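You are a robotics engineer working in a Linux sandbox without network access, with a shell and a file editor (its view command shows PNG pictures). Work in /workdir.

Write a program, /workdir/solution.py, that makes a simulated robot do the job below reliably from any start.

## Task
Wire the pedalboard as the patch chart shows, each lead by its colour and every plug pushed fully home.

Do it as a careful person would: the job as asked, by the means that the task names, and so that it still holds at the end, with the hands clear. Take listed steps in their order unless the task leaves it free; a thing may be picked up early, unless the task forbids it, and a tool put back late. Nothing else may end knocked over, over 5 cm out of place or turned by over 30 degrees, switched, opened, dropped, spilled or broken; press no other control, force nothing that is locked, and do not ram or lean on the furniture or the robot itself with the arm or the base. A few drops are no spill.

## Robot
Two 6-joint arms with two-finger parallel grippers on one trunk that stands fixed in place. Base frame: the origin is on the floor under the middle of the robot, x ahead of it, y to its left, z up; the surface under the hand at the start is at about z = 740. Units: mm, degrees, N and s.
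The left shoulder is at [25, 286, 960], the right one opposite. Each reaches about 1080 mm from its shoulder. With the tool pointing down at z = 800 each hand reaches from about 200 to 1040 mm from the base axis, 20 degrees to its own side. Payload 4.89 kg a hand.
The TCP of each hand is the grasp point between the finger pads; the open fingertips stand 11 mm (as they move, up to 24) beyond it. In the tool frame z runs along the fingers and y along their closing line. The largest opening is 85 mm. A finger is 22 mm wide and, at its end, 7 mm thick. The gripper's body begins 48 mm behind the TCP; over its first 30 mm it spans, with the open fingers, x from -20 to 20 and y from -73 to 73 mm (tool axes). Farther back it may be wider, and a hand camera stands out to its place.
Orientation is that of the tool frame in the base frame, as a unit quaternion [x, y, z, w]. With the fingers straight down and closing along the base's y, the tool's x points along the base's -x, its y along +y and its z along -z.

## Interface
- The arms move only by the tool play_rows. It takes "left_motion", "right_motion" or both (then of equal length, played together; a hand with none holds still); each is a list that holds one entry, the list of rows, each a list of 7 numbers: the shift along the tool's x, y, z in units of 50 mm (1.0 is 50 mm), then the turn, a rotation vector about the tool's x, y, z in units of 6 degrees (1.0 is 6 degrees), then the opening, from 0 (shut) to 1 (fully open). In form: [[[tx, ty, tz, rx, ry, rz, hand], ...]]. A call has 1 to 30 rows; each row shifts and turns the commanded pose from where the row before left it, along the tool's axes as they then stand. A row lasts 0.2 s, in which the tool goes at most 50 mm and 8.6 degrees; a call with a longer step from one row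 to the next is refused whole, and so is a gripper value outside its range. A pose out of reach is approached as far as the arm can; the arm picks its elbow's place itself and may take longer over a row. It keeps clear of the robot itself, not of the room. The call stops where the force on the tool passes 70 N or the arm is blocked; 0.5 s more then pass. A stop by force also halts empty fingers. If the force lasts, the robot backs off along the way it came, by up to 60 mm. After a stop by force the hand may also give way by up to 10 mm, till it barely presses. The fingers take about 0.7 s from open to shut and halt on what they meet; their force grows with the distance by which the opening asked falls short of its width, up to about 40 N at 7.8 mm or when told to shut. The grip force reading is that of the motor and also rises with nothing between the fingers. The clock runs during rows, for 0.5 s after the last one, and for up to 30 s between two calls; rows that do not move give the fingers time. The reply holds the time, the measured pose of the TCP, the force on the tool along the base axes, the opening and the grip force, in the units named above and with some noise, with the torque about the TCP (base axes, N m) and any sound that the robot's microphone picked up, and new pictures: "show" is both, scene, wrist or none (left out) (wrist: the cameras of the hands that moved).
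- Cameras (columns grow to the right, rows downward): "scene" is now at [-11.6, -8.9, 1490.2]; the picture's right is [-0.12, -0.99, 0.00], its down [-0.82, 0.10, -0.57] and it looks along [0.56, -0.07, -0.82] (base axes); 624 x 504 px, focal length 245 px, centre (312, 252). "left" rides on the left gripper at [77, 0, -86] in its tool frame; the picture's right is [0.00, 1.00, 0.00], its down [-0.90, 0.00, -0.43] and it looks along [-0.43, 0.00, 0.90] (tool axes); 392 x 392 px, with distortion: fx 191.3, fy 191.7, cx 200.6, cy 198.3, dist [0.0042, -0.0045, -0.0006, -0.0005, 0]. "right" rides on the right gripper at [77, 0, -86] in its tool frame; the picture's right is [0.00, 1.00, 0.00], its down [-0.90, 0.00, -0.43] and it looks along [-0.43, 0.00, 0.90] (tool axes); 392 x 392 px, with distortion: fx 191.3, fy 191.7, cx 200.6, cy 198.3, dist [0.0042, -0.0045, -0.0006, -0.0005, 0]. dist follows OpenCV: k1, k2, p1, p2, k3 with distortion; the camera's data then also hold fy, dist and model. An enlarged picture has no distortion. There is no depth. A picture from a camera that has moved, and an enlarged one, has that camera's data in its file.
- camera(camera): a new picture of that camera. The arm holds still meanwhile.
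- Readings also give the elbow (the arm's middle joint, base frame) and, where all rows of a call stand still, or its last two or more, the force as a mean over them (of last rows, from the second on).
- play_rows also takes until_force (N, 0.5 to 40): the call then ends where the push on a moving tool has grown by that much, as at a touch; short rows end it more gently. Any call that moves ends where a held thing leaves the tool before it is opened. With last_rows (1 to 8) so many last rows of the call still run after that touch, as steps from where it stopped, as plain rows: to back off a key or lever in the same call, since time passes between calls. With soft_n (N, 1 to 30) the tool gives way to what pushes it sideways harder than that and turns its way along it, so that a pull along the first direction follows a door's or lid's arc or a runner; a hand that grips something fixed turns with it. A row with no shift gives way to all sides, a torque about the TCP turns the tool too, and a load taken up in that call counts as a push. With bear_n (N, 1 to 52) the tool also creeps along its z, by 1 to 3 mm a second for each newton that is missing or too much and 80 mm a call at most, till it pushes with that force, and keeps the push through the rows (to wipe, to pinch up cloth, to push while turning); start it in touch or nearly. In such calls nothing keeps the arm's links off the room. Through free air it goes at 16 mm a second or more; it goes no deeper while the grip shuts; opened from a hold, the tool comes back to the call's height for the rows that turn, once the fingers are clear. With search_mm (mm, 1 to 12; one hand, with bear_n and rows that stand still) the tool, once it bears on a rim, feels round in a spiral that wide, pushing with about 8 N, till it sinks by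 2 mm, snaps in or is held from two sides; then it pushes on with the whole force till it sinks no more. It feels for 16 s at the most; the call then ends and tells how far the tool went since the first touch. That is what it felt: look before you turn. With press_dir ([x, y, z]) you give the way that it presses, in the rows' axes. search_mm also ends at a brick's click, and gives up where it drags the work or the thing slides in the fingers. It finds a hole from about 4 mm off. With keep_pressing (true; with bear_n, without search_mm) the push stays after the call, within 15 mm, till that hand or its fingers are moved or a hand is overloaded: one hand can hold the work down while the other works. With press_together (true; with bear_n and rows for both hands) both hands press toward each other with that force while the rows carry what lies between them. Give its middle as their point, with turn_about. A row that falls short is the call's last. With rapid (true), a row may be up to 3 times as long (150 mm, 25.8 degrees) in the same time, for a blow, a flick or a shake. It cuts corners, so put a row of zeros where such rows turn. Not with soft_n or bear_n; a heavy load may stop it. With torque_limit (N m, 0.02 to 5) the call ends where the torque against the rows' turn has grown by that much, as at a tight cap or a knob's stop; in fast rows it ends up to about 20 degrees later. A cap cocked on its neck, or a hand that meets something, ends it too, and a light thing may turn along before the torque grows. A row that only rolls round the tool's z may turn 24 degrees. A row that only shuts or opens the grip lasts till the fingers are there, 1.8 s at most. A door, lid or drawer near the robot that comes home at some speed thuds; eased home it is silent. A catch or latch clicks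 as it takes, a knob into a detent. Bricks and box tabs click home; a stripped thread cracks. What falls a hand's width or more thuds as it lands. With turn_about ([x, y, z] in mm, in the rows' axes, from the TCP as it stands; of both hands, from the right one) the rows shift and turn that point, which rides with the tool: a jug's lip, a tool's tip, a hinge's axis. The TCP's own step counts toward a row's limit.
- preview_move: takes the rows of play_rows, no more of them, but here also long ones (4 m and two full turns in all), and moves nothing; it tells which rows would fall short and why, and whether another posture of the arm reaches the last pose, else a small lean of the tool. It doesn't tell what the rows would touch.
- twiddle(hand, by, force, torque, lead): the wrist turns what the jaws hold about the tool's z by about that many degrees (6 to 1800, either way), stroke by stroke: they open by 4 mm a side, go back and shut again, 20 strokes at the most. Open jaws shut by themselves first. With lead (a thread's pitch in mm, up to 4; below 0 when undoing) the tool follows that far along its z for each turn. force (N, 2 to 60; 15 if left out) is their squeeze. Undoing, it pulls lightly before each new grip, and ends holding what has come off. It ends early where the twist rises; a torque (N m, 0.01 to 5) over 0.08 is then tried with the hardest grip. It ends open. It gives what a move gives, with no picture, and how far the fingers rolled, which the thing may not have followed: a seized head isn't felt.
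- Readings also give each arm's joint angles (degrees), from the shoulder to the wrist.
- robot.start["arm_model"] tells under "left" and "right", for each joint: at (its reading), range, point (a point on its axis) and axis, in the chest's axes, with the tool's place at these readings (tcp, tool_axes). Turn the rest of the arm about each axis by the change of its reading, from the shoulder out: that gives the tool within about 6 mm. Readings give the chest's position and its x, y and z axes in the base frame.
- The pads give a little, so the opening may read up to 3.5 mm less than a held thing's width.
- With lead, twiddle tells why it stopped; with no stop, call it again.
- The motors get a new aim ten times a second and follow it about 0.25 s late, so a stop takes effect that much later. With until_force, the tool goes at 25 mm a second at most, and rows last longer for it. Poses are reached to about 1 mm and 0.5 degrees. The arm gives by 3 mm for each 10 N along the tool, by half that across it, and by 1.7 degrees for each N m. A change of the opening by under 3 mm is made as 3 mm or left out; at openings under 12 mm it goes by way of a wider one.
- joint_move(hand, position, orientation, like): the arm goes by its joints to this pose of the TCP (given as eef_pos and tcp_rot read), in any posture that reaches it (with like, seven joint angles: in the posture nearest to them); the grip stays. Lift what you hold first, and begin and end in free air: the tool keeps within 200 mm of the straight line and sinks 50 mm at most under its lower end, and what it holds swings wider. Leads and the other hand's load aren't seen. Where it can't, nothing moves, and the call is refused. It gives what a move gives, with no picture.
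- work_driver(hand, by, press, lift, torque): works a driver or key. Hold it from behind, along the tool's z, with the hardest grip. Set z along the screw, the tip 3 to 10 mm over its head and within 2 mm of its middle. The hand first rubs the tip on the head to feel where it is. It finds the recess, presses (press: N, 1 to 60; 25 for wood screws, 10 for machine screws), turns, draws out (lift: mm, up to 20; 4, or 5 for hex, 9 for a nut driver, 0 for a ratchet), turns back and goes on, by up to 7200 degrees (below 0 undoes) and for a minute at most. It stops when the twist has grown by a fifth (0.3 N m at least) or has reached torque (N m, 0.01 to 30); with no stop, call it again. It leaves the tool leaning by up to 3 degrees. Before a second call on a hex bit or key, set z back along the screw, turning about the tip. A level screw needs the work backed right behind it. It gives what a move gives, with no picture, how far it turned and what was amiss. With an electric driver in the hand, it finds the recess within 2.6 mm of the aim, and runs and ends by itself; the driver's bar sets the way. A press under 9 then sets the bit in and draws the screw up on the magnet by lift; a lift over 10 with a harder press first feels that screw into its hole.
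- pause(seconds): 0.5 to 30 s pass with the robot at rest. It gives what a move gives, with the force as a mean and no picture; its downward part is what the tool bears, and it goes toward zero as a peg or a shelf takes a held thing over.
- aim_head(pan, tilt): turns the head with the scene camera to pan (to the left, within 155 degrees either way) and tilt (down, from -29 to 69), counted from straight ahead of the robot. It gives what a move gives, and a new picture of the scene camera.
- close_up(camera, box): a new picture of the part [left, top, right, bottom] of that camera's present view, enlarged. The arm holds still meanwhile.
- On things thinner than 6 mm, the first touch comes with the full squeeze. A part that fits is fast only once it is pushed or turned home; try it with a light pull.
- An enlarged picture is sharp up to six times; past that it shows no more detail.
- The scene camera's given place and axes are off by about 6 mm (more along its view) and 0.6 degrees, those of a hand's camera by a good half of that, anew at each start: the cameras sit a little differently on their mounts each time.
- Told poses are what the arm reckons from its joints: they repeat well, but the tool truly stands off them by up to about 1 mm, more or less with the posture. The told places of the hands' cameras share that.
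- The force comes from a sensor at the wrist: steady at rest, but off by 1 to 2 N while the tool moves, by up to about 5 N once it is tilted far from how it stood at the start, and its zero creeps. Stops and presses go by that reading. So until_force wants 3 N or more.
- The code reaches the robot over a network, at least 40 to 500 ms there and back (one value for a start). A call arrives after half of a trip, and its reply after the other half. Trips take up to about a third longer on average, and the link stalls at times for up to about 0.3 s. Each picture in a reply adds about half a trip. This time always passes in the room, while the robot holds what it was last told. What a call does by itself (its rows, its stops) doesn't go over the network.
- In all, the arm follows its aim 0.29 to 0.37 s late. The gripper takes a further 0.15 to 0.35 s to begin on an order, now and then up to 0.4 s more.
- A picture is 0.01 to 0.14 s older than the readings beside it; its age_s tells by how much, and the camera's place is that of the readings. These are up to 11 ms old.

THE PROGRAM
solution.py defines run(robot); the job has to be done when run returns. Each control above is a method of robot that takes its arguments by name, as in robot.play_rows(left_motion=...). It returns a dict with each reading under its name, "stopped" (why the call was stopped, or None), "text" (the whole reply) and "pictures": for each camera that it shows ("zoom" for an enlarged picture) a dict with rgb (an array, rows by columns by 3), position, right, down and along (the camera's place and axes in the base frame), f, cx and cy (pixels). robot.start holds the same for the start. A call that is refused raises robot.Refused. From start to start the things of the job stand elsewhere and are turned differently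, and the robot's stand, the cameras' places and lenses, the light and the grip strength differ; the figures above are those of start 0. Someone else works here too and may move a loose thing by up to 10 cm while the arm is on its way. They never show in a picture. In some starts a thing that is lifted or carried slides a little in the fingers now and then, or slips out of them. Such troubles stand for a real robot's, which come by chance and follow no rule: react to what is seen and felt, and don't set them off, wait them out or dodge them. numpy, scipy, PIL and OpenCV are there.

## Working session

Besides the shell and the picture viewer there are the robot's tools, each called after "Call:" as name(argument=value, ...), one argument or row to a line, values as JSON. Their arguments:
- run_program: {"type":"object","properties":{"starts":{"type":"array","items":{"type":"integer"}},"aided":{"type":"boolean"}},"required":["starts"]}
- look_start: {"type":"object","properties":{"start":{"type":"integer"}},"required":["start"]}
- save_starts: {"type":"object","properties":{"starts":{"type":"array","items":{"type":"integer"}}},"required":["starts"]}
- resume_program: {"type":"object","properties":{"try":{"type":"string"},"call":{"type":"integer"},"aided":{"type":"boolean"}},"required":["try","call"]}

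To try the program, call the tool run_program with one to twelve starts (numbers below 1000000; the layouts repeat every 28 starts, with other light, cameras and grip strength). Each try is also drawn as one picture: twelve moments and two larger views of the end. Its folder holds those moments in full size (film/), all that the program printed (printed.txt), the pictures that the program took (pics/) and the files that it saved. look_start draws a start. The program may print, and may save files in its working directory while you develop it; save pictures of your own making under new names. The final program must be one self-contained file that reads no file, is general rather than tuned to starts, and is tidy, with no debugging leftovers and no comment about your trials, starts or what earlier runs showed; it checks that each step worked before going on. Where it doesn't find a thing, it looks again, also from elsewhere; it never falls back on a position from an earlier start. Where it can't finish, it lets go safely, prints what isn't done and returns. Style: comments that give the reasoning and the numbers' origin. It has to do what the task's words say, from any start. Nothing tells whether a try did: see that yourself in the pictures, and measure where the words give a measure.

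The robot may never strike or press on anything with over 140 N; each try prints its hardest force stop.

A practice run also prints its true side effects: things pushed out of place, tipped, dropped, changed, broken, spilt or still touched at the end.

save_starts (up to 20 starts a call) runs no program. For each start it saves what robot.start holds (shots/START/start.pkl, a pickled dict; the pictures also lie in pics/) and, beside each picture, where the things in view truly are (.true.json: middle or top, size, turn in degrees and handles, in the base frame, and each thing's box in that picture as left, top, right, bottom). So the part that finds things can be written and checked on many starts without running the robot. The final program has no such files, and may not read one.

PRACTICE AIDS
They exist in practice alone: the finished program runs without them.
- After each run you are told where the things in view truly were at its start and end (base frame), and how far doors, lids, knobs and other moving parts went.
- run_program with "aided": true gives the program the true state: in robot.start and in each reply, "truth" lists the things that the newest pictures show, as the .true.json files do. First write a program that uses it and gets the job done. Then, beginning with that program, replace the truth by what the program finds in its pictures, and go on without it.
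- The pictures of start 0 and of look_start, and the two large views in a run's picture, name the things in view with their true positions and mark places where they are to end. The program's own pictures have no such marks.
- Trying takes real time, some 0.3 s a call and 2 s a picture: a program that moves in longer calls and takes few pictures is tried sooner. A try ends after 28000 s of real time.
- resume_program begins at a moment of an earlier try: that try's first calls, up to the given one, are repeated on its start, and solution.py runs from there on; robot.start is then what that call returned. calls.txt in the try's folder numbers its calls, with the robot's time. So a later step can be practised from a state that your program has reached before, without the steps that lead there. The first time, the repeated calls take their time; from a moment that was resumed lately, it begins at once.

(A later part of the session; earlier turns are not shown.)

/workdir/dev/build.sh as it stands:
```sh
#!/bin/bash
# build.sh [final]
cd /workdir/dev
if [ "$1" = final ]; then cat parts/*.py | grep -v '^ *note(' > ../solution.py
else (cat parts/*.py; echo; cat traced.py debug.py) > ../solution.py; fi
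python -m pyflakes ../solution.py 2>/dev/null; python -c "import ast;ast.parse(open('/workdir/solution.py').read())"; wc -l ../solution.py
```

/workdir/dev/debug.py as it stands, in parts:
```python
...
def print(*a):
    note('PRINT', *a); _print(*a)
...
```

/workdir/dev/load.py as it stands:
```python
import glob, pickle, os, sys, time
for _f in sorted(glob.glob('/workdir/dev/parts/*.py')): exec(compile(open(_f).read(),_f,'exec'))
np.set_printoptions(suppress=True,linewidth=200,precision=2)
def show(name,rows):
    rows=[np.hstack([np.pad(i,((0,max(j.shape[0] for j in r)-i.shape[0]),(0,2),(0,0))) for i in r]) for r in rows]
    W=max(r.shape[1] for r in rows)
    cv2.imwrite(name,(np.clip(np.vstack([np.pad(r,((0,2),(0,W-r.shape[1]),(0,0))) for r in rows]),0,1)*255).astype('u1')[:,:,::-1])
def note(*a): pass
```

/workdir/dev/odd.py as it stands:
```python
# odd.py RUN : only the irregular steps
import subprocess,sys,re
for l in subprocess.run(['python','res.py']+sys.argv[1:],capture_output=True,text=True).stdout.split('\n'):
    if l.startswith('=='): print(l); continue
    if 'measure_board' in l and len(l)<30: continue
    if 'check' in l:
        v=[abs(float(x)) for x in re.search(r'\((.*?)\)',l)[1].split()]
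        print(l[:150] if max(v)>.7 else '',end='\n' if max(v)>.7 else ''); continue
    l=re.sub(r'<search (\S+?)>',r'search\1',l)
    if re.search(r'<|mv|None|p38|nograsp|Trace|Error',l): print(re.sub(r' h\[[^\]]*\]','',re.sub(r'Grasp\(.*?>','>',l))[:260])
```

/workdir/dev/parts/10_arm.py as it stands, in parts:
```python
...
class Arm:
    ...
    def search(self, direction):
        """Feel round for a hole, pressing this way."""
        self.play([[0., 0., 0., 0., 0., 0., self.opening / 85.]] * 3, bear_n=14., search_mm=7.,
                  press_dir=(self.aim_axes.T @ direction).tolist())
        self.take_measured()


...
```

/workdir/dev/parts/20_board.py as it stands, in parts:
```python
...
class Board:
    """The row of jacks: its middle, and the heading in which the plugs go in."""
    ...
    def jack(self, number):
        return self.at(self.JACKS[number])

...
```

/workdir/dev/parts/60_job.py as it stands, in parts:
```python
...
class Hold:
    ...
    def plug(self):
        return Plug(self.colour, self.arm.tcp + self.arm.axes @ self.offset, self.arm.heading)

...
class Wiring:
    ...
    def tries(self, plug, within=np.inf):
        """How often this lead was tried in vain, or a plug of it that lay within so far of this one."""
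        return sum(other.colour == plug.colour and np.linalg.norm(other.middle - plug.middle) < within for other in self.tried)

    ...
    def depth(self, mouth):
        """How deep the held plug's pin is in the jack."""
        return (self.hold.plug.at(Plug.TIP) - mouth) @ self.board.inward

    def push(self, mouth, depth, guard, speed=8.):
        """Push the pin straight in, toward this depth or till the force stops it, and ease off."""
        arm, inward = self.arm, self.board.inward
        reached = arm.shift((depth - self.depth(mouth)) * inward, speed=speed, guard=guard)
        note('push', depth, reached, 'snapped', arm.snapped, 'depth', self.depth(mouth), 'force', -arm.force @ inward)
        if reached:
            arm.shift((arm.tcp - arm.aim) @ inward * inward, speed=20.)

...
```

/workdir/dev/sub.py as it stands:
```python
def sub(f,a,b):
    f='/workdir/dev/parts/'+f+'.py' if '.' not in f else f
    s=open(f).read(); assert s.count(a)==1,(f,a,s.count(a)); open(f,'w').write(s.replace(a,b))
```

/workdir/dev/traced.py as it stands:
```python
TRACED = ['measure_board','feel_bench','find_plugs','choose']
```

```bash
cd /workdir/dev; cat > t_home.py <<'E'
import re,glob,sys,collections
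C=collections.defaultdict(list)
for r in sys.argv[1:]:
  for d in sorted(glob.glob('/workdir/runs/%s_start*'%r)):
    T=open(d+'/log.txt').read()
    for m in re.finditer(r'jack (\d) seen(.*?)release',T,re.S):
        j=int(m[1]); b=m[2]
        s='search' in b
        p=re.search(r'push 33.5 (\w+) snapped (\w+) depth (\S+) force (\S+)',b)
        if p: C[j,s].append(p[2][0]+('!' if p[1]=='False' else '')+p[4])
for k in sorted(C): print(k,' '.join(C[k]))
E
python t_home.py 014 016
```

```text
(0, False) T15.7 T15.4 T11.7 T11.2 T14.9 F11.6 T9.4 T13.4 T15.7 T15.8 T14.4 T16.6 T16.5 T14.6 T17.7
(0, True) T11.9 T9.5 F!-1.7 F15.5 F16.5
(1, False) T14.0 T14.4 T16.9 T13.6 T19.7 T11.3 T9.6 T16.3 T12.2 T19.9 T15.1 T14.1 T11.6 T18.7 T12.5 T16.8
(1, True) T9.0 F10.7 F16.5 F11.8
(2, False) T15.4 T13.7 T16.3 T18.0 T19.5 T15.6 T16.2 F17.6 T12.5 T15.2 T20.6 T14.4 T19.3 T20.6 T14.2 F!-2.2 T11.5 T11.7 T16.1
(2, True) T12.0 F15.5
(3, False) T14.3 T12.3 T20.0 T19.0 T14.9 T14.4 T16.2 T16.5 T15.5 T14.9 T19.0 T16.7 T13.6 T17.7 T18.6 T13.5 T20.4
(3, True) T11.7 T14.4 T18.6
(4, False) T13.9 T14.9 T16.1 T19.4 T11.5 T15.5 T16.5 T17.7 T14.3 T13.1 T13.3 T18.5 T15.0 T15.5 T15.1
(4, True) T16.4 T11.4 T19.0 T21.5 F!-1.9
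(5, False) T12.9 T18.7 T10.8 T11.7 T10.3 T13.8 T18.1 T18.9 T12.4 T13.2 T14.4 T15.4 T11.9 T16.6
(5, True) T18.0 T13.9 T18.3 T20.0 F!-2.7
(6, False) T16.0 T18.8 T19.4 F!1.9 T19.8 T14.4 T12.9 T16.3 T13.4 T15.6 T14.7 T19.7 T18.0 T15.9 T14.8 T16.0 T19.7 T19.0 T13.7
(6, True) F9.9 T22.5
(7, False) T12.5 T16.1 T21.9 T16.8 T13.3 T11.5 T21.6 T18.8 T11.6 T18.4 T19.4 T18.0 T20.8 T14.1 T10.6 T16.5 T14.5 T19.4 T20.1
(7, True) T11.2
(8, False) T13.1 T11.8 T18.0 T21.6 T13.4 T13.2 T15.8 T14.8 T12.1 T22.0 T13.3 T14.4 T8.3 T11.5 T12.1 F14.2 T12.4
(8, True) T14.3 T10.8 T14.4
(9, False) T13.5 F9.0 T15.3 T9.7 T12.2 T9.4 T14.2 T13.1 T9.5 T16.9 T13.3 T15.4 T17.2 T11.9 T13.8 T9.7
(9, True) T9.6 F15.4 F14.6 F14.0
```

```bash
cd /workdir/dev; cp -r parts old/parts_v3; cat > e1.py <<'E'
from sub import sub
sub('60_job', """            self.push(mouth, 13., guard=8., speed=6.)
            if self.depth(mouth) > 9.5:
                return mouth
            self.arm.search""", """            # A pin that only catches for a moment goes on at the next, slightly firmer push.
            for guard in (8., 10., 11.):
                self.push(mouth, 13., guard, speed=6.)
                if self.depth(mouth) > 9.5:
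                    return mouth
            self.arm.search""")
sub('60_job', """failing. Leads with short ways go first, so that the long ones are laid over the rest.\"\"\"""",
 """failing. Leads between near jacks go first, so that the wide ones are laid over the rest.\"\"\"""")
sub('60_job', """            way = max(np.linalg.norm((plug.middle + mate.middle) / 2. - self.board.jack(jack)) for jack in jacks)
""", """            width = np.ptp(Board.JACKS[jacks])
            way = max(np.linalg.norm((plug.middle + mate.middle) / 2. - self.board.jack(jack)) for jack in jacks)
""")
sub('60_job', "(self.tries(plug) // 4, len(jacks), round(way), cost)", "(self.tries(plug) // 4, width, round(way), cost)")
sub('60_job', "STEPS = 30", "STEPS = 45")
E
python e1.py; ./build.sh; grep -n "width" parts/60_job.py
```

```text
1510 ../solution.py
256:            width = np.ptp(Board.JACKS[jacks])
269:                jobs.append(((self.tries(plug) // 4, width, round(way), cost), plug, jack))
366:        """The fingers have shut on this plug, if they stand a barrel's width apart."""
```

Call:
run_program(
  starts=[60,61,75,76,80,78,74,68,65,71,82,83],
  aided=true,
)

```text
start 60: the program ran to its end; ended at 548 s after 239 calls; force stops 0; side effects: none; picture: runs/017_start60/film.png
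truly, at the start (base frame, mm): red patch lead middle [582.0, -85.0, 743.0]; red patch plug middle [632.0, 25.0, 747.0], turned -36.0 degrees; red patch plug middle [671.0, -3.0, 747.0], turned -36.0 degrees; yellow patch lead middle [752.0, -179.0, 743.0]; yellow patch plug middle [813.0, -74.0, 747.0], turned -42.0 degrees; blue patch lead middle [543.0, -2.0, 743.0]; blue patch plug middle [586.0, 111.0, 747.0], turned -32.0 degrees; blue patch plug middle [627.0, 86.0, 747.0], turned -32.0 degrees; white patch lead middle [817.0, -296.0, 743.0]; white patch plug middle [848.0, -178.0, 747.0], turned -26.0 degrees; white patch plug middle [891.0, -200.0, 747.0], turned -26.0 degrees; orange patch lead middle [684.0, -128.0, 743.0]; orange patch plug middle [749.0, -25.0, 747.0], turned -44.0 degrees; orange patch plug middle [783.0, -58.0, 747.0], turned -44.0 degrees
truly, at the end (base frame, mm): red patch lead middle [701.0, -31.0, 764.0]; red patch plug middle [711.0, 112.0, 784.0], turned -46.0 degrees; red patch plug middle [843.0, -24.0, 784.0], turned -46.0 degrees; yellow patch lead middle [805.0, -151.0, 763.0]; yellow patch plug middle [870.0, -51.0, 784.0], turned -46.0 degrees; yellow patch plug middle [910.0, -92.0, 784.0], turned -46.0 degrees; blue patch lead middle [779.0, -89.0, 778.0]; blue patch plug middle [936.0, -119.0, 784.0], turned -46.0 degrees; blue patch plug middle [777.0, 44.0, 784.0], turned -46.0 degrees; white patch lead middle [662.0, 26.0, 779.0]; white patch plug middle [804.0, 17.0, 784.0], turned -46.0 degrees; white patch plug middle [645.0, 181.0, 784.0], turned -46.0 degrees; orange patch lead middle [662.0, 20.0, 781.0]; orange patch plug middle [672.0, 153.0, 784.0], turned -45.0 degrees; orange patch plug middle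 [738.0, 85.0, 784.0], turned -45.0 degrees; pedalboard middle [844.0, 83.0, 780.0], turned -46.0 degrees
All leads are plugged as the chart shows, and seen fully home.

start 61: the program ran to its end; ended at 555 s after 251 calls; force stops 0; side effects: none; picture: runs/017_start61/film.png
truly, at the start (base frame, mm): red patch lead middle [544.0, -48.0, 743.0]; red patch plug middle [602.0, 59.0, 747.0], turned -40.0 degrees; red patch plug middle [639.0, 28.0, 747.0], turned -40.0 degrees; yellow patch lead middle [653.0, -222.0, 743.0]; yellow patch plug middle [702.0, -111.0, 747.0], turned -35.0 degrees; yellow patch plug middle [741.0, -139.0, 747.0], turned -35.0 degrees; blue patch lead middle [399.0, 94.0, 743.0]; blue patch plug middle [506.0, 152.0, 747.0], turned -73.0 degrees; blue patch plug middle [520.0, 106.0, 747.0], turned -73.0 degrees; white patch lead middle [728.0, -314.0, 743.0]; white patch plug middle [751.0, -195.0, 747.0], turned -22.0 degrees; white patch plug middle [795.0, -213.0, 747.0], turned -22.0 degrees; orange patch lead middle [597.0, -154.0, 743.0]; orange patch plug middle [643.0, -42.0, 747.0], turned -34.0 degrees; orange patch plug middle [683.0, -69.0, 747.0], turned -34.0 degrees; pedalboard middle [796.0, 66.0, 780.0], turned -46.0 degrees
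truly, at the end (base frame, mm): red patch lead middle [654.0, -41.0, 761.0]; red patch plug middle [667.0, 101.0, 784.0], turned -46.0 degrees; red patch plug middle [797.0, -37.0, 784.0], turned -47.0 degrees; yellow patch lead middle [739.0, -108.0, 781.0]; yellow patch plug middle [823.0, -65.0, 784.0], turned -47.0 degrees; yellow patch plug middle [862.0, -106.0, 784.0], turned -47.0 degrees; blue patch lead middle [734.0, -109.0, 783.0]; blue patch plug middle [888.0, -134.0, 784.0], turned -47.0 degrees; blue patch plug middle [732.0, 32.0, 784.0], turned -46.0 degrees; white patch lead middle [628.0, 10.0, 780.0]; white patch plug middle [758.0, 4.0, 784.0], turned -46.0 degrees; white patch plug middle [602.0, 170.0, 784.0], turned -46.0 degrees; orange patch lead middle [575.0, 30.0, 763.0]; orange patch plug middle [628.0, 143.0, 784.0], turned -47.0 degrees; orange patch plug middle [693.0, 74.0, 784.0], turned -47.0 degrees; pedalboard middle [799.0, 70.0, 780.0], turned -47.0 degrees
All leads are plugged as the chart shows, and seen fully home.

start 75: the program ran to its end; ended at 499 s after 229 calls; force stops 0; side effects: none; picture: runs/017_start75/film.png
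truly, at the start (base frame, mm): red patch lead middle [568.0, -36.0, 743.0]; red patch plug middle [630.0, 69.0, 747.0], turned -42.0 degrees; red patch plug middle [666.0, 37.0, 747.0], turned -42.0 degrees; yellow patch lead middle [703.0, -156.0, 743.0]; yellow patch plug middle [753.0, -46.0, 747.0], turned -36.0 degrees; yellow patch plug middle [792.0, -74.0, 747.0], turned -36.0 degrees; blue patch lead middle [461.0, 58.0, 743.0]; blue patch plug middle [515.0, 166.0, 747.0], turned -38.0 degrees; blue patch plug middle [553.0, 137.0, 747.0], turned -38.0 degrees; white patch lead middle [784.0, -241.0, 743.0]; white patch plug middle [863.0, -148.0, 747.0], turned -52.0 degrees; white patch plug middle [892.0, -186.0, 747.0], turned -52.0 degrees; orange patch lead middle [640.0, -67.0, 743.0]; orange patch plug middle [707.0, 34.0, 747.0], turned -45.0 degrees; orange patch plug middle [741.0, 0.0, 747.0], turned -45.0 degrees; pedalboard middle [812.0, 125.0, 780.0], turned -47.0 degrees
truly, at the end (base frame, mm): red patch lead middle [666.0, 15.0, 762.0]; red patch plug middle [680.0, 157.0, 784.0], turned -47.0 degrees; red patch plug middle [809.0, 18.0, 784.0], turned -47.0 degrees; yellow patch lead middle [769.0, -110.0, 763.0]; yellow patch plug middle [835.0, -10.0, 784.0], turned -47.0 degrees; yellow patch plug middle [873.0, -51.0, 784.0], turned -47.0 degrees; blue patch lead middle [757.0, -56.0, 776.0]; blue patch plug middle [899.0, -79.0, 784.0], turned -48.0 degrees; blue patch plug middle [744.0, 88.0, 784.0], turned -47.0 degrees; white patch lead middle [634.0, 87.0, 786.0]; white patch plug middle [770.0, 60.0, 784.0], turned -47.0 degrees; white patch plug middle [615.0, 227.0, 784.0], turned -47.0 degrees; orange patch lead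 middle [614.0, 162.0, 827.0]; orange patch plug middle [641.0, 199.0, 784.0], turned -48.0 degrees; orange patch plug middle [705.0, 130.0, 784.0], turned -48.0 degrees; pedalboard middle [812.0, 125.0, 780.0], turned -47.0 degrees
All leads are plugged as the chart shows, and seen fully home.

start 76: the program ran to its end; ended at 618 s after 278 calls; force stops 0; side effects: none; picture: runs/017_start76/film.png
truly, at the start (base frame, mm): red patch lead middle [482.0, -129.0, 743.0]; red patch plug middle [528.0, -17.0, 747.0], turned -32.0 degrees; red patch plug middle [568.0, -42.0, 747.0], turned -32.0 degrees; yellow patch lead middle [625.0, -232.0, 743.0]; yellow patch plug middle [692.0, -132.0, 747.0], turned -44.0 degrees; yellow patch plug middle [727.0, -165.0, 747.0], turned -44.0 degrees; blue patch lead middle [460.0, -27.0, 743.0]; blue patch plug middle [484.0, 92.0, 747.0], turned -23.0 degrees; blue patch plug middle [528.0, 74.0, 747.0], turned -23.0 degrees; white patch lead middle [640.0, -308.0, 743.0]; white patch plug middle [728.0, -224.0, 747.0], turned -59.0 degrees; white patch plug middle [753.0, -265.0, 747.0], turned -59.0 degrees; orange patch lead middle [542.0, -172.0, 743.0]; orange patch plug middle [616.0, -75.0, 747.0], turned -50.0 degrees; orange patch plug middle [646.0, -112.0, 747.0], turned -50.0 degrees; patch chart middle [845.0, 229.0, 963.0], turned -44.0 degrees
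truly, at the end (base frame, mm): red patch lead middle [601.0, -72.0, 764.0]; red patch plug middle [608.0, 71.0, 784.0], turned -44.0 degrees; red patch plug middle [743.0, -61.0, 784.0], turned -45.0 degrees; yellow patch lead middle [709.0, -191.0, 763.0]; yellow patch plug middle [770.0, -88.0, 784.0], turned -45.0 degrees; yellow patch plug middle [811.0, -128.0, 784.0], turned -45.0 degrees; blue patch lead middle [680.0, -128.0, 778.0]; blue patch plug middle [838.0, -155.0, 784.0], turned -45.0 degrees; blue patch plug middle [675.0, 5.0, 784.0], turned -45.0 degrees; white patch lead middle [560.0, -17.0, 778.0]; white patch plug middle [702.0, -22.0, 784.0], turned -45.0 degrees; white patch plug middle [540.0, 138.0, 784.0], turned -44.0 degrees; orange patch lead middle [559.0, -20.0, 778.0]; orange patch plug middle [567.0, 111.0, 784.0], turned -44.0 degrees; orange patch plug middle [635.0, 45.0, 784.0], turned -44.0 degrees; pedalboard middle [741.0, 45.0, 780.0], turned -44.0 degrees
All leads are plugged as the chart shows, and seen fully home.

start 80: the program ran to its end; ended at 503 s after 227 calls; force stops 0; side effects: none; picture: runs/017_start80/film.png
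truly, at the start (base frame, mm): red patch lead middle [497.0, -42.0, 743.0]; red patch plug middle [570.0, 56.0, 747.0], turned -48.0 degrees; red patch plug middle [602.0, 20.0, 747.0], turned -48.0 degrees; yellow patch lead middle [622.0, -190.0, 743.0]; yellow patch plug middle [703.0, -100.0, 747.0], turned -54.0 degrees; yellow patch plug middle [732.0, -139.0, 747.0], turned -54.0 degrees; blue patch lead middle [409.0, 80.0, 743.0]; blue patch plug middle [510.0, 148.0, 747.0], turned -68.0 degrees; blue patch plug middle [528.0, 103.0, 747.0], turned -68.0 degrees; white patch lead middle [758.0, -264.0, 743.0]; white patch plug middle [836.0, -171.0, 747.0], turned -51.0 degrees; white patch plug middle [866.0, -209.0, 747.0], turned -51.0 degrees; orange patch lead middle [597.0, -101.0, 743.0]; orange patch plug middle [674.0, -7.0, 747.0], turned -51.0 degrees; orange patch plug middle [704.0, -44.0, 747.0], turned -51.0 degrees; patch chart middle [925.0, 218.0, 963.0], turned -45.0 degrees
truly, at the end (base frame, mm): red patch lead middle [621.0, -28.0, 762.0]; red patch plug middle [631.0, 114.0, 784.0], turned -46.0 degrees; red patch plug middle [764.0, -22.0, 784.0], turned -46.0 degrees; yellow patch lead middle [728.0, -151.0, 763.0]; yellow patch plug middle [791.0, -49.0, 784.0], turned -46.0 degrees; yellow patch plug middle [830.0, -90.0, 784.0], turned -46.0 degrees; blue patch lead middle [714.0, -97.0, 777.0]; blue patch plug middle [857.0, -117.0, 784.0], turned -46.0 degrees; blue patch plug middle [698.0, 46.0, 784.0], turned -45.0 degrees; white patch lead middle [581.0, 37.0, 781.0]; white patch plug middle [724.0, 19.0, 784.0], turned -46.0 degrees; white patch plug middle [565.0, 182.0, 784.0], turned -46.0 degrees; orange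 patch lead middle [541.0, 41.0, 763.0]; orange patch plug middle [591.0, 155.0, 784.0], turned -46.0 degrees; orange patch plug middle [658.0, 87.0, 784.0], turned -46.0 degrees; pedalboard middle [765.0, 85.0, 780.0], turned -46.0 degrees
All leads are plugged as the chart shows, and seen fully home.

start 78: the program ran to its end; ended at 566 s after 245 calls; force stops 0; side effects: none; picture: runs/017_start78/film.png
truly, at the start (base frame, mm): red patch lead middle [594.0, -167.0, 747.0]; red patch plug middle [636.0, -56.0, 747.0], turned 164.0 degrees; red patch plug middle [675.0, -85.0, 748.0], turned 129.0 degrees; yellow patch lead middle [733.0, -350.0, 749.0]; yellow patch plug middle [772.0, -239.0, 747.0], turned 164.0 degrees; yellow patch plug middle [795.0, -252.0, 748.0], turned 140.0 degrees; blue patch lead middle [499.0, -123.0, 743.0]; blue patch plug middle [517.0, -3.0, 747.0], turned -20.0 degrees; blue patch plug middle [551.0, -16.0, 747.0], turned -15.0 degrees; white patch lead middle [722.0, -329.0, 746.0]; white patch plug middle [827.0, -287.0, 749.0], turned 121.0 degrees; white patch plug middle [841.0, -311.0, 747.0], turned 95.0 degrees; orange patch lead middle [608.0, -222.0, 743.0]; orange patch plug middle [677.0, -123.0, 747.0], turned -47.0 degrees; orange patch plug middle [710.0, -158.0, 747.0], turned -47.0 degrees; power valve middle [935.0, -494.0, 790.0], turned -60.0 degrees
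truly, at the end (base frame, mm): red patch lead middle [673.0, -134.0, 762.0]; red patch plug middle [690.0, 3.0, 784.0], turned -47.0 degrees; red patch plug middle [819.0, -137.0, 784.0], turned -47.0 degrees; yellow patch lead middle [768.0, -189.0, 778.0]; yellow patch plug middle [844.0, -165.0, 784.0], turned 133.0 degrees; yellow patch plug middle [883.0, -206.0, 784.0], turned 132.0 degrees; blue patch lead middle [765.0, -210.0, 775.0]; blue patch plug middle [909.0, -234.0, 784.0], turned -47.0 degrees; blue patch plug middle [754.0, -67.0, 784.0], turned -47.0 degrees; white patch lead middle [642.0, -82.0, 776.0]; white patch plug middle [626.0, 73.0, 784.0], turned 133.0 degrees; white patch plug middle [780.0, -95.0, 784.0], turned 133.0 degrees; orange patch lead middle [611.0, -78.0, 763.0]; orange patch plug middle [651.0, 45.0, 784.0], turned -47.0 degrees; orange patch plug middle [716.0, -25.0, 784.0], turned -47.0 degrees; pedalboard middle [822.0, -30.0, 780.0], turned -47.0 degrees
Setback: stopped beside the plug.
All leads are plugged as the chart shows, and seen fully home.

start 74: the program ran to its end; ended at 245 s after 112 calls; force stops 0; side effects: pb board tipped; pb board on the floor; pb red lead a on the floor; pb yellow lead a on the floor; pb yellow lead b on the floor; pb orange lead a on the floor; picture: runs/017_start74/film.png
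truly, at the start (base frame, mm): red patch lead middle [571.0, 27.0, 743.0]; red patch plug middle [635.0, 131.0, 747.0], turned -43.0 degrees; red patch plug middle [670.0, 99.0, 747.0], turned -43.0 degrees; yellow patch lead middle [716.0, -86.0, 744.0]; yellow patch plug middle [806.0, -4.0, 747.0], turned -60.0 degrees; yellow patch plug middle [830.0, -47.0, 747.0], turned -61.0 degrees; blue patch lead middle [480.0, 133.0, 743.0]; blue patch plug middle [565.0, 219.0, 747.0], turned -56.0 degrees; blue patch plug middle [592.0, 180.0, 747.0], turned -56.0 degrees; white patch lead middle [897.0, -234.0, 743.0]; white patch plug middle [923.0, -115.0, 747.0], turned -24.0 degrees; white patch plug middle [966.0, -134.0, 747.0], turned -24.0 degrees; orange patch lead middle [653.0, -76.0, 744.0]; orange patch plug middle [701.0, 37.0, 747.0], turned -34.0 degrees; orange patch plug middle [740.0, 6.0, 747.0], turned -33.0 degrees; pedalboard middle [859.0, 161.0, 780.0], turned -45.0 degrees
truly, at the end (base frame, mm): red patch lead middle [399.0, -16.0, 46.0]; red patch plug middle [475.0, -102.0, 7.0], turned -167.0 degrees; red patch plug middle [395.0, -151.0, 79.0], turned -175.0 degrees; yellow patch lead middle [605.0, -72.0, 17.0]; yellow patch plug middle [577.0, -164.0, 36.0], turned -32.0 degrees; yellow patch plug middle [625.0, -194.0, 36.0], turned -31.0 degrees; blue patch lead middle [432.0, 148.0, 743.0]; blue patch plug middle [565.0, 216.0, 747.0], turned -69.0 degrees; blue patch plug middle [501.0, 22.0, 747.0], turned -137.0 degrees; white patch lead middle [819.0, -366.0, 665.0]; white patch plug middle [837.0, -395.0, 479.0], turned 50.0 degrees; white patch plug middle [892.0, -248.0, 747.0], turned 136.0 degrees; orange patch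 lead middle [504.0, 4.0, 12.0]; orange patch plug middle [334.0, -15.0, 36.0], turned -31.0 degrees; orange patch plug middle [534.0, -60.0, 7.0], turned -116.0 degrees
Not done: the pedalboard was not found. Plugs left out: red, red, blue, blue, white, white, orange.

start 68: the program ran to its end; ended at 700 s after 284 calls; force stops 0; side effects: none; picture: runs/017_start68/film.png
truly, at the start (base frame, mm): red patch lead middle [550.0, 10.0, 743.0]; red patch plug middle [635.0, 96.0, 747.0], turned -56.0 degrees; red patch plug middle [662.0, 56.0, 747.0], turned -56.0 degrees; yellow patch lead middle [719.0, -190.0, 745.0]; yellow patch plug middle [741.0, -71.0, 747.0], turned -21.0 degrees; yellow patch plug middle [783.0, -87.0, 747.0], turned -25.0 degrees; blue patch lead middle [532.0, 158.0, 743.0]; blue patch plug middle [577.0, 271.0, 747.0], turned -33.0 degrees; blue patch plug middle [617.0, 244.0, 747.0], turned -33.0 degrees; white patch lead middle [763.0, -204.0, 748.0]; white patch plug middle [876.0, -165.0, 747.0], turned 113.0 degrees; white patch plug middle [875.0, -224.0, 748.0], turned 73.0 degrees; orange patch lead middle [617.0, -73.0, 743.0]; orange patch plug middle [688.0, 25.0, 747.0], turned -47.0 degrees; orange patch plug middle [721.0, -10.0, 747.0], turned -47.0 degrees; patch chart middle [961.0, 253.0, 963.0], turned -45.0 degrees
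truly, at the end (base frame, mm): red patch lead middle [705.0, -16.0, 764.0]; red patch plug middle [722.0, 124.0, 784.0], turned -48.0 degrees; red patch plug middle [849.0, -17.0, 784.0], turned -48.0 degrees; yellow patch lead middle [798.0, -64.0, 789.0]; yellow patch plug middle [875.0, -45.0, 784.0], turned -48.0 degrees; yellow patch plug middle [913.0, -87.0, 784.0], turned -49.0 degrees; blue patch lead middle [791.0, -87.0, 781.0]; blue patch plug middle [938.0, -116.0, 784.0], turned -49.0 degrees; blue patch plug middle [786.0, 54.0, 784.0], turned -48.0 degrees; white patch lead middle [659.0, 59.0, 768.0]; white patch plug middle [811.0, 25.0, 784.0], turned 132.0 degrees; white patch plug middle [658.0, 195.0, 784.0], turned -47.0 degrees; orange patch lead middle [634.0, 51.0, 760.0]; orange patch plug middle [684.0, 166.0, 784.0], turned -48.0 degrees; orange patch plug middle [747.0, 96.0, 784.0], turned -48.0 degrees; pedalboard middle [854.0, 90.0, 780.0], turned -48.0 degrees
Setback: the plug sits too aslant in the fingers.
All leads are plugged as the chart shows, and seen fully home.

start 65: the program ran to its end; ended at 765 s after 319 calls; force stops 0; side effects: none; picture: runs/017_start65/film.png
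truly, at the start (base frame, mm): red patch lead middle [509.0, -100.0, 743.0]; red patch plug middle [555.0, 12.0, 747.0], turned -33.0 degrees; red patch plug middle [595.0, -14.0, 747.0], turned -33.0 degrees; yellow patch lead middle [634.0, -220.0, 744.0]; yellow patch plug middle [709.0, -123.0, 747.0], turned -46.0 degrees; yellow patch plug middle [739.0, -160.0, 747.0], turned -52.0 degrees; blue patch lead middle [406.0, -29.0, 743.0]; blue patch plug middle [481.0, 65.0, 747.0], turned -50.0 degrees; blue patch plug middle [512.0, 29.0, 747.0], turned -50.0 degrees; white patch lead middle [664.0, -301.0, 743.0]; white patch plug middle [752.0, -217.0, 747.0], turned -57.0 degrees; white patch plug middle [778.0, -257.0, 747.0], turned -57.0 degrees; orange patch lead middle [597.0, -188.0, 744.0]; orange patch plug middle [630.0, -74.0, 747.0], turned -26.0 degrees; orange patch plug middle [656.0, -84.0, 747.0], turned -22.0 degrees; pedalboard middle [734.0, 55.0, 780.0], turned -43.0 degrees
truly, at the end (base frame, mm): red patch lead middle [613.0, -40.0, 762.0]; red patch plug middle [741.0, -47.0, 784.0], turned -44.0 degrees; red patch plug middle [604.0, 84.0, 784.0], turned -43.0 degrees; yellow patch lead middle [689.0, -110.0, 766.0]; yellow patch plug middle [769.0, -74.0, 784.0], turned -44.0 degrees; yellow patch plug middle [810.0, -113.0, 784.0], turned -44.0 degrees; blue patch lead middle [693.0, -124.0, 778.0]; blue patch plug middle [837.0, -139.0, 784.0], turned -44.0 degrees; blue patch plug middle [673.0, 19.0, 784.0], turned -43.0 degrees; white patch lead middle [555.0, 6.0, 780.0]; white patch plug middle [700.0, -8.0, 784.0], turned -44.0 degrees; white patch plug middle [536.0, 150.0, 784.0], turned -44.0 degrees; orange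 patch lead middle [586.0, -9.0, 772.0]; orange patch plug middle [563.0, 124.0, 784.0], turned -44.0 degrees; orange patch plug middle [631.0, 58.0, 784.0], turned -44.0 degrees; pedalboard middle [738.0, 60.0, 780.0], turned -44.0 degrees
Setback: the fingers missed the cable.
Setback: stopped with the plug in hand.
Setback: stopped beside the plug.
All leads are plugged as the chart shows, and seen fully home.

start 71: the program ran to its end; ended at 590 s after 253 calls; force stops 0; side effects: none; picture: runs/017_start71/film.png
truly, at the start (base frame, mm): red patch lead middle [579.0, -105.0, 743.0]; red patch plug middle [608.0, 13.0, 747.0], turned -25.0 degrees; red patch plug middle [651.0, -8.0, 747.0], turned -25.0 degrees; yellow patch lead middle [704.0, -194.0, 743.0]; yellow patch plug middle [779.0, -97.0, 747.0], turned -49.0 degrees; yellow patch plug middle [810.0, -134.0, 747.0], turned -49.0 degrees; blue patch lead middle [447.0, -8.0, 743.0]; blue patch plug middle [528.0, 83.0, 747.0], turned -53.0 degrees; blue patch plug middle [557.0, 44.0, 747.0], turned -53.0 degrees; white patch lead middle [963.0, -273.0, 743.0]; white patch plug middle [995.0, -156.0, 747.0], turned -26.0 degrees; white patch plug middle [1038.0, -177.0, 747.0], turned -26.0 degrees; orange patch lead middle [648.0, -138.0, 743.0]; orange patch plug middle [709.0, -33.0, 747.0], turned -42.0 degrees; orange patch plug middle [745.0, -65.0, 747.0], turned -42.0 degrees; pedalboard middle [809.0, 61.0, 780.0], turned -46.0 degrees
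truly, at the end (base frame, mm): red patch lead middle [666.0, -51.0, 761.0]; red patch plug middle [676.0, 91.0, 784.0], turned -46.0 degrees; red patch plug middle [808.0, -45.0, 784.0], turned -46.0 degrees; yellow patch lead middle [770.0, -174.0, 763.0]; yellow patch plug middle [835.0, -73.0, 784.0], turned -46.0 degrees; yellow patch plug middle [874.0, -114.0, 784.0], turned -46.0 degrees; blue patch lead middle [758.0, -117.0, 780.0]; blue patch plug middle [901.0, -141.0, 784.0], turned -46.0 degrees; blue patch plug middle [742.0, 23.0, 784.0], turned -46.0 degrees; white patch lead middle [624.0, 12.0, 780.0]; white patch plug middle [769.0, -4.0, 784.0], turned -46.0 degrees; white patch plug middle [610.0, 160.0, 784.0], turned -46.0 degrees; orange patch lead middle [587.0, 18.0, 764.0]; orange patch plug middle [637.0, 132.0, 784.0], turned -46.0 degrees; orange patch plug middle [703.0, 64.0, 784.0], turned -46.0 degrees; pedalboard middle [810.0, 62.0, 780.0], turned -46.0 degrees
All leads are plugged as the chart shows, and seen fully home.

start 82: the program ran to its end; ended at 626 s after 269 calls; force stops 0; side effects: none; picture: runs/017_start82/film.png
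truly, at the start (base frame, mm): red patch lead middle [557.0, -55.0, 743.0]; red patch plug middle [592.0, 61.0, 747.0], turned -28.0 degrees; red patch plug middle [635.0, 38.0, 747.0], turned -28.0 degrees; yellow patch lead middle [689.0, -200.0, 744.0]; yellow patch plug middle [735.0, -92.0, 747.0], turned -36.0 degrees; yellow patch plug middle [777.0, -112.0, 747.0], turned -36.0 degrees; blue patch lead middle [468.0, 12.0, 743.0]; blue patch plug middle [502.0, 128.0, 747.0], turned -28.0 degrees; blue patch plug middle [544.0, 106.0, 747.0], turned -28.0 degrees; white patch lead middle [710.0, -238.0, 744.0]; white patch plug middle [809.0, -171.0, 747.0], turned -65.0 degrees; white patch plug middle [825.0, -202.0, 747.0], turned -63.0 degrees; orange patch lead middle [613.0, -123.0, 743.0]; orange patch plug middle [678.0, -21.0, 747.0], turned -44.0 degrees; orange patch plug middle [712.0, -54.0, 747.0], turned -44.0 degrees; patch chart middle [905.0, 240.0, 963.0], turned -44.0 degrees
truly, at the end (base frame, mm): red patch lead middle [645.0, -44.0, 761.0]; red patch plug middle [652.0, 98.0, 784.0], turned -45.0 degrees; red patch plug middle [787.0, -36.0, 784.0], turned -45.0 degrees; yellow patch lead middle [737.0, -84.0, 785.0]; yellow patch plug middle [814.0, -62.0, 784.0], turned -46.0 degrees; yellow patch plug middle [854.0, -103.0, 784.0], turned -46.0 degrees; blue patch lead middle [747.0, -97.0, 779.0]; blue patch plug middle [881.0, -129.0, 784.0], turned -45.0 degrees; blue patch plug middle [720.0, 31.0, 784.0], turned -45.0 degrees; white patch lead middle [638.0, 19.0, 778.0]; white patch plug middle [746.0, 5.0, 784.0], turned -45.0 degrees; white patch plug middle [585.0, 165.0, 784.0], turned -44.0 degrees; orange patch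 lead middle [560.0, 29.0, 763.0]; orange patch plug middle [612.0, 139.0, 784.0], turned -45.0 degrees; orange patch plug middle [679.0, 72.0, 784.0], turned -45.0 degrees; pedalboard middle [786.0, 71.0, 780.0], turned -45.0 degrees
Setback: stopped beside the plug.
Setback: stopped beside the plug.
All leads are plugged as the chart shows, and seen fully home.

start 83: the program ran to its end; ended at 521 s after 228 calls; force stops 0; side effects: none; picture: runs/017_start83/film.png
truly, at the start (base frame, mm): red patch lead middle [558.0, -46.0, 743.0]; red patch plug middle [603.0, 67.0, 747.0], turned -33.0 degrees; red patch plug middle [643.0, 41.0, 747.0], turned -33.0 degrees; yellow patch lead middle [714.0, -162.0, 743.0]; yellow patch plug middle [756.0, -48.0, 747.0], turned -32.0 degrees; yellow patch plug middle [797.0, -73.0, 747.0], turned -32.0 degrees; blue patch lead middle [450.0, 72.0, 743.0]; blue patch plug middle [537.0, 156.0, 747.0], turned -57.0 degrees; blue patch plug middle [563.0, 116.0, 747.0], turned -57.0 degrees; white patch lead middle [800.0, -256.0, 743.0]; white patch plug middle [860.0, -150.0, 747.0], turned -41.0 degrees; white patch plug middle [896.0, -181.0, 747.0], turned -41.0 degrees; orange patch lead middle [647.0, -102.0, 743.0]; orange patch plug middle [687.0, 13.0, 747.0], turned -31.0 degrees; orange patch plug middle [728.0, -12.0, 747.0], turned -31.0 degrees; power valve middle [935.0, -352.0, 790.0], turned -60.0 degrees
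truly, at the end (base frame, mm): red patch lead middle [673.0, -6.0, 761.0]; red patch plug middle [680.0, 137.0, 784.0], turned -44.0 degrees; red patch plug middle [815.0, 4.0, 784.0], turned -45.0 degrees; yellow patch lead middle [780.0, -125.0, 763.0]; yellow patch plug middle [842.0, -23.0, 784.0], turned -45.0 degrees; yellow patch plug middle [883.0, -63.0, 784.0], turned -45.0 degrees; blue patch lead middle [768.0, -72.0, 777.0]; blue patch plug middle [910.0, -90.0, 784.0], turned -45.0 degrees; blue patch plug middle [747.0, 70.0, 784.0], turned -44.0 degrees; white patch lead middle [632.0, 59.0, 781.0]; white patch plug middle [774.0, 44.0, 784.0], turned -45.0 degrees; white patch plug middle [612.0, 204.0, 784.0], turned -44.0 degrees; orange patch lead middle [591.0, 62.0, 763.0]; orange patch plug middle [639.0, 177.0, 784.0], turned -44.0 degrees; orange patch plug middle [707.0, 110.0, 784.0], turned -45.0 degrees; pedalboard middle [814.0, 110.0, 780.0], turned -45.0 degrees
All leads are plugged as the chart shows, and seen fully home.
```

```bash
cd /workdir/dev; timeout 100 python odd.py 017 | cut -c1-300; grep -n "choose" ../runs/017_start74/log.txt | cut -c1-150; n=$(grep -n "choose" ../runs/017_start74/log.txt | sed -n 4p | cut -d: -f1); sed -n "$n,+45p" ../runs/017_start74/log.txt | cut -c1-220
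```

```text
== 017_start60
== 017_start61
#146 white@[ 161. -151.]/19/0.92 5 | L0 r5.0 E dip-3.4 j(-0.4,1.3) p13! d0.7 F1.0 p13! d0.9 F0.6 p33! d23.4 F-8.2 p38! d28.4 F-1.5 mv[-0.0, 2.5, 0.0] <press 5 [ 9.8  0.3 -0.2]> p33S d29.7 F14.4
#180 white@[ 211. -109.]/-53/1.19 0 | L0 r5.0 j(-0.5,1.4) p33 d29.6 F16.4 p38S d35.0 F12.8 mv[-1.4, 3.3, -0.8]
== 017_start65
#95 orange@[ -1. -18.]/42/0.92 3 | nograsp <drag orange@[ -3. -18.]/45/1.07 49.0 > <!! the fingers missed the cable.>
#108 orange@[ -1. -20.]/40/0.85 3 | nograsp <drag orange@[ -3. -21.]/43/1.05 39.0 >
#146 red@[-63. -80.]/13/1.16 6 | L0 r5.0 E cov <snag> <give way -6.0 3.3> <!! stopped with the plug in hand.> <lay down red@[   8. -140.]/0/1.00> <give way -2.9 5.2>
#167 red@[  2. -78.]/2/1.09 2 | L0 r3.5 E <!! stopped beside the plug.>
#179 red@[ 23. -69.]/-11/0.99 2 | L0 r5.0 E dip14.4 dip-2.9 j(-0.5,0.7) p13! d11.2 F1.5 p33! d27.4 F-2.9 p38 d32.0 F15.7 mv[-2.2, 5.8, -1.3] <press 2 [ 5.5 -0.7  0.1]> p33S d29.6 F16.2
== 017_start68
#167 white@[ 173. -134.]/-84/0.82 0 | L0 r5.0 E <snag> <give way 6.2 2.7> dip-9.3 <!! the plug sits too aslant in the fingers.> <lay down white@[-208. -110.]/0/1.00>
#187 white@[-176. -198.]/166/0.99 0 | nograsp <drag white@[-174. -195.]/164/0.99 79.0 > <give way 4.7 3.8>
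#202 white@[-153. -170.]/72/0.98 0 | L0 r5.0 E dip13.6 j(-0.2,1.7) p13! d12.5 F1.8 p33 d29.5 F13.8 p38 d32.6 F20.1 mv[-2.1, 5.3, -1.1] <press 0 [ 2.9 -0.9  0.1]> p33S d30.0 F12.6
== 017_start71
#213 white@[236. -30.]/-38/1.08 0 | nograsp <drag white@[236. -29.]/-37/1.12 49.0 >
== 017_start74
#86 orange@[ 30. -23.]/27/0.95 3 | nograsp <drag orange@[ 29. -23.]/27/1.11 39.0 > <Not done: the pedalboard was not found. Plugs left out: red, red, blue, blue, white, white, orange.> <cpu 7.2>  t= 243.9
== 017_start75
== 017_start76
#231 white@[ 177. -140.]/-8/0.69 5 <closer white@[ 177. -140.]/-8/0.69 white@[ 177. -138.]/-13/0.79 gone False> | L0 r5.0 E cov j(-0.5,-0.3) p13! d1.0 F1.3 p13! d1.3 F0.2 p33S d29.6 F16.6
== 017_start78
#110 red@[-82. -85.]/4/0.98 6 <closer red@[-82. -85.]/4/0.98 red@[-84. -83.]/6/0.83 gone False> | L0 r5.0 E cov j(-0.4,-0.8) p33S d29.2 F17.0
#150 white@[ 191. -104.]/-20/0.90 5 | L0 r-0.5 E <!! stopped beside the plug.>
== 017_start80
== 017_start82
#188 white@[214. -69.]/-18/1.13 5 | L0 r-1.5 E cov <!! stopped beside the plug.>
#198 white@[228. -89.]/-11/1.08 5 | L0 r0.7 <!! stopped beside the plug.>
#229 white@[251. -41.]/-53/1.03 0 | nograsp <drag white@[249. -42.]/-53/1.09 49.0 >
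== 017_start83
22:  59.3 #29 choose -> (yellow@[ 124. -103.]/-17/1.10 8)
48: 102.8 #48 choose -> (yellow@[ 59. -61.]/5/0.99 7)
74: 146.3 #67 choose -> (orange@[ -19. -138.]/47/1.18 1)
100: 194.0 #86 choose -> (orange@[ 30. -23.]/27/0.95 3)
 194.0 #86 choose -> (orange@[ 30. -23.]/27/0.95 3)
 197.1 #87     go:131<travel:872<hover:1130 [ 64.8 -89.8 120.1] F [-0.7 -0.4  1.3] gap 25.2
 197.1 #88 closer orange@[ 30. -23.]/27/0.95 orange@[ 27. -21.]/26/1.12 gone False
 197.1 #88 grasp None covered True
 199.4 #89     go:131<travel:872<look_over:1124 [ 52.5 -78.3 189.7] F [-0.4 -0.4  0.2] gap 84.7
 199.4 #90 closer orange@[ 27. -21.]/26/1.12 orange@[ 29. -23.]/27/1.11 gone False
 199.4 #90 drag orange@[ 29. -23.]/27/1.11 39.0 Grasp(orange@[ 46. -58.]/22/1.00 lean 0 room 5.0 open 16.0 aside 0.0 entry [  9. -10.   0.]) to orange@[ 16. -90.]/0/1.00
 203.4 #91     go:131<travel:872<take:1156 [ 59.1 -58.9  66.4] F [-0.2 -0.5  0.4] gap 0.0
 207.7 #92     go:131<feel:865<take:1157 [ 46.1 -58.6  -1.1] F [ 0.4 -0.2 -0.1] gap 0.0
 209.2 #93     grip:150<take:1158<drag_out:1382 [ 45.9 -58.6  -1.1] F [ 0.3  0.1 -0.1] gap 15.9
 212.1 #94     go:131<take:1160<drag_out:1382 [ 46.  -58.1 -17.8] F [-0.4 -0.1  0.1] gap 15.9
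 213.7 #95     grip:150<take:1164<drag_out:1382 [ 45.9 -58.  -17.8] F [-0.5 -0.4  0.5] gap 3.3
 218.4 #96     go:131<drag_out:1385<plug_in:1304 [  15.8 -129.     2.5] F [ 1.   1.3 -0.3] gap 3.3
 220.3 #97     go:131<shift:145<lower:912 [  15.5 -129.   -17.6] F [1.  0.9 0.7] gap 3.3
 221.9 #98     grip:150<release:1292<drag_out:1388 [  15.7 -129.   -17.7] F [-0.   0.1  0.3] gap 25.2
 227.6 #99     go:131<shift:145<rise:905 [  16.  -128.3   99.9] F [ 0.2  0.2 -0.9] gap 25.2
 229.3 #100     go:131<travel:872<look_down:974 [ -0.  -99.5 241.7] F [  2.5   6.5 -17. ] gap 25.2
 233.9 #102     go:131<travel:872<park:877 [  94.1 -668.8  297.4] F [-0.2 -0.1  0.1] gap 25.2 heard: thud, thud, thud, thud
 243.9 #112 PRINT Not done: the pedalboard was not found. Plugs left out: red, red, blue, blue, white, white, orange.
 243.9 #112 cpu 7.2
```

View /workdir/runs/017_start74/film.png

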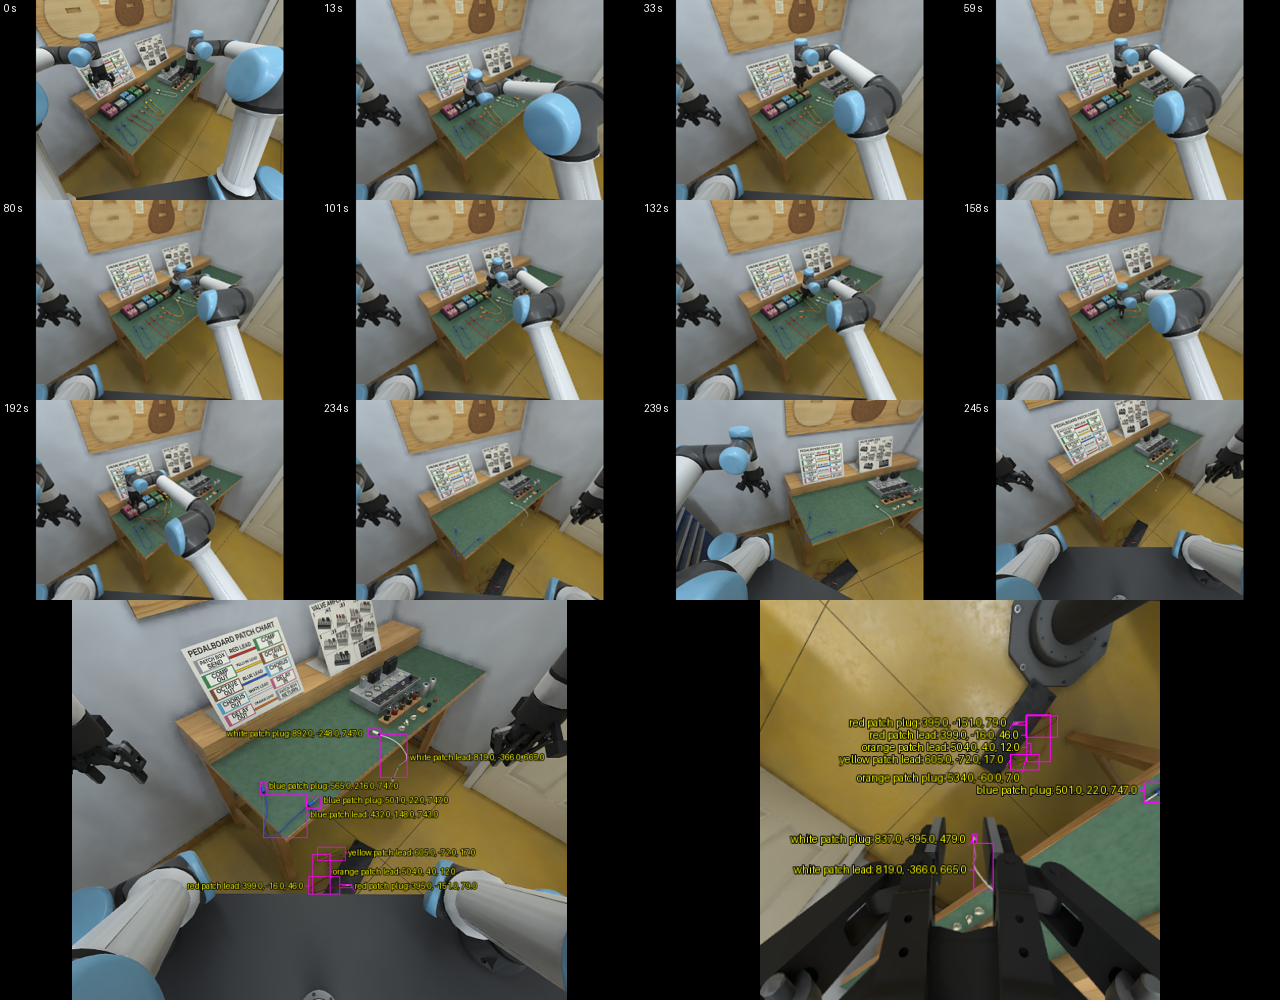

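```bash
cd /workdir/dev; cat view.py | head -60; timeout 100 python view.py all 017_74:84:102
```

```text
# view.py RUNDIR kind [first last]   kind: survey | hover | hand | all
exec(open("/workdir/dev/load.py").read())
def pics(d):
    L=pickle.load(open(d+'/log.pkl','rb'))
    for i,e in enumerate(L):
        if 'right_eef_pos' in e['reply']: last=e['reply']
        else: e['reply']={**last,**e['reply']}
        z=e['reply']['pictures'].get('zoom')
        if z is None or not e['state']: continue
        z=dict(z); z['rgb']=cv2.imdecode(z['rgb'],1)
        mid,hd,mount,bench,plugged=e['state']
        yield i+1,[w.split(':')[0] for w in e['where']],View(z,mount),Board(mid,hd),bench,plugged,e
def label(im,t):
    im=np.ascontiguousarray((np.clip(im,0,1)*255).astype('u1')); cv2.putText(im,t,(3,14),0,.5,(255,0,255),1); return im/255.
if __name__=='__main__':
    out=[]; kind=sys.argv[1]
    for spec in sys.argv[2:]:
      d,*rng=spec.split(':'); d='/workdir/runs/'+d.replace('_','_start'); lo,hi=(map(int,rng) if rng else (0,9999))
      for i,w,v,b,bench,plugged,e in pics(d):
        if not lo<=i<=hi: continue
        k='survey' if ('look_down' in w or w[:3]==['picture','survey','work'] or w[:2]==['picture','survey']) else 'hover' if ('plan_grasp' in w or 'hover' in w or 'look_over' in w) else 'head' if v.rgb.shape[1]>400 else 'hand'
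        if k!=kind and kind!='all' or k=='head': continue
        if k=='survey': im=v.sample(grid(b.at(0,0,-37),b.right,-b.inward,np.arange(-380,380,1.6),np.arange(-70,340,1.6)))
        else: im=cv2.resize(v.rgb[::-1,::-1],None,fx=.8,fy=.8,interpolation=cv2.INTER_AREA) if 0 else cv2.resize(v.rgb[::-1],None,fx=.8,fy=.8,interpolation=cv2.INTER_AREA)[:,::-1]
        out.append(label(im,'%s #%d'%(d.split('start')[-1],i)))
    n=4 if kind in('survey','all') else 6
    show('/workdir/dev/t.png',[out[i:i+n] for i in range(0,len(out),n)])
```

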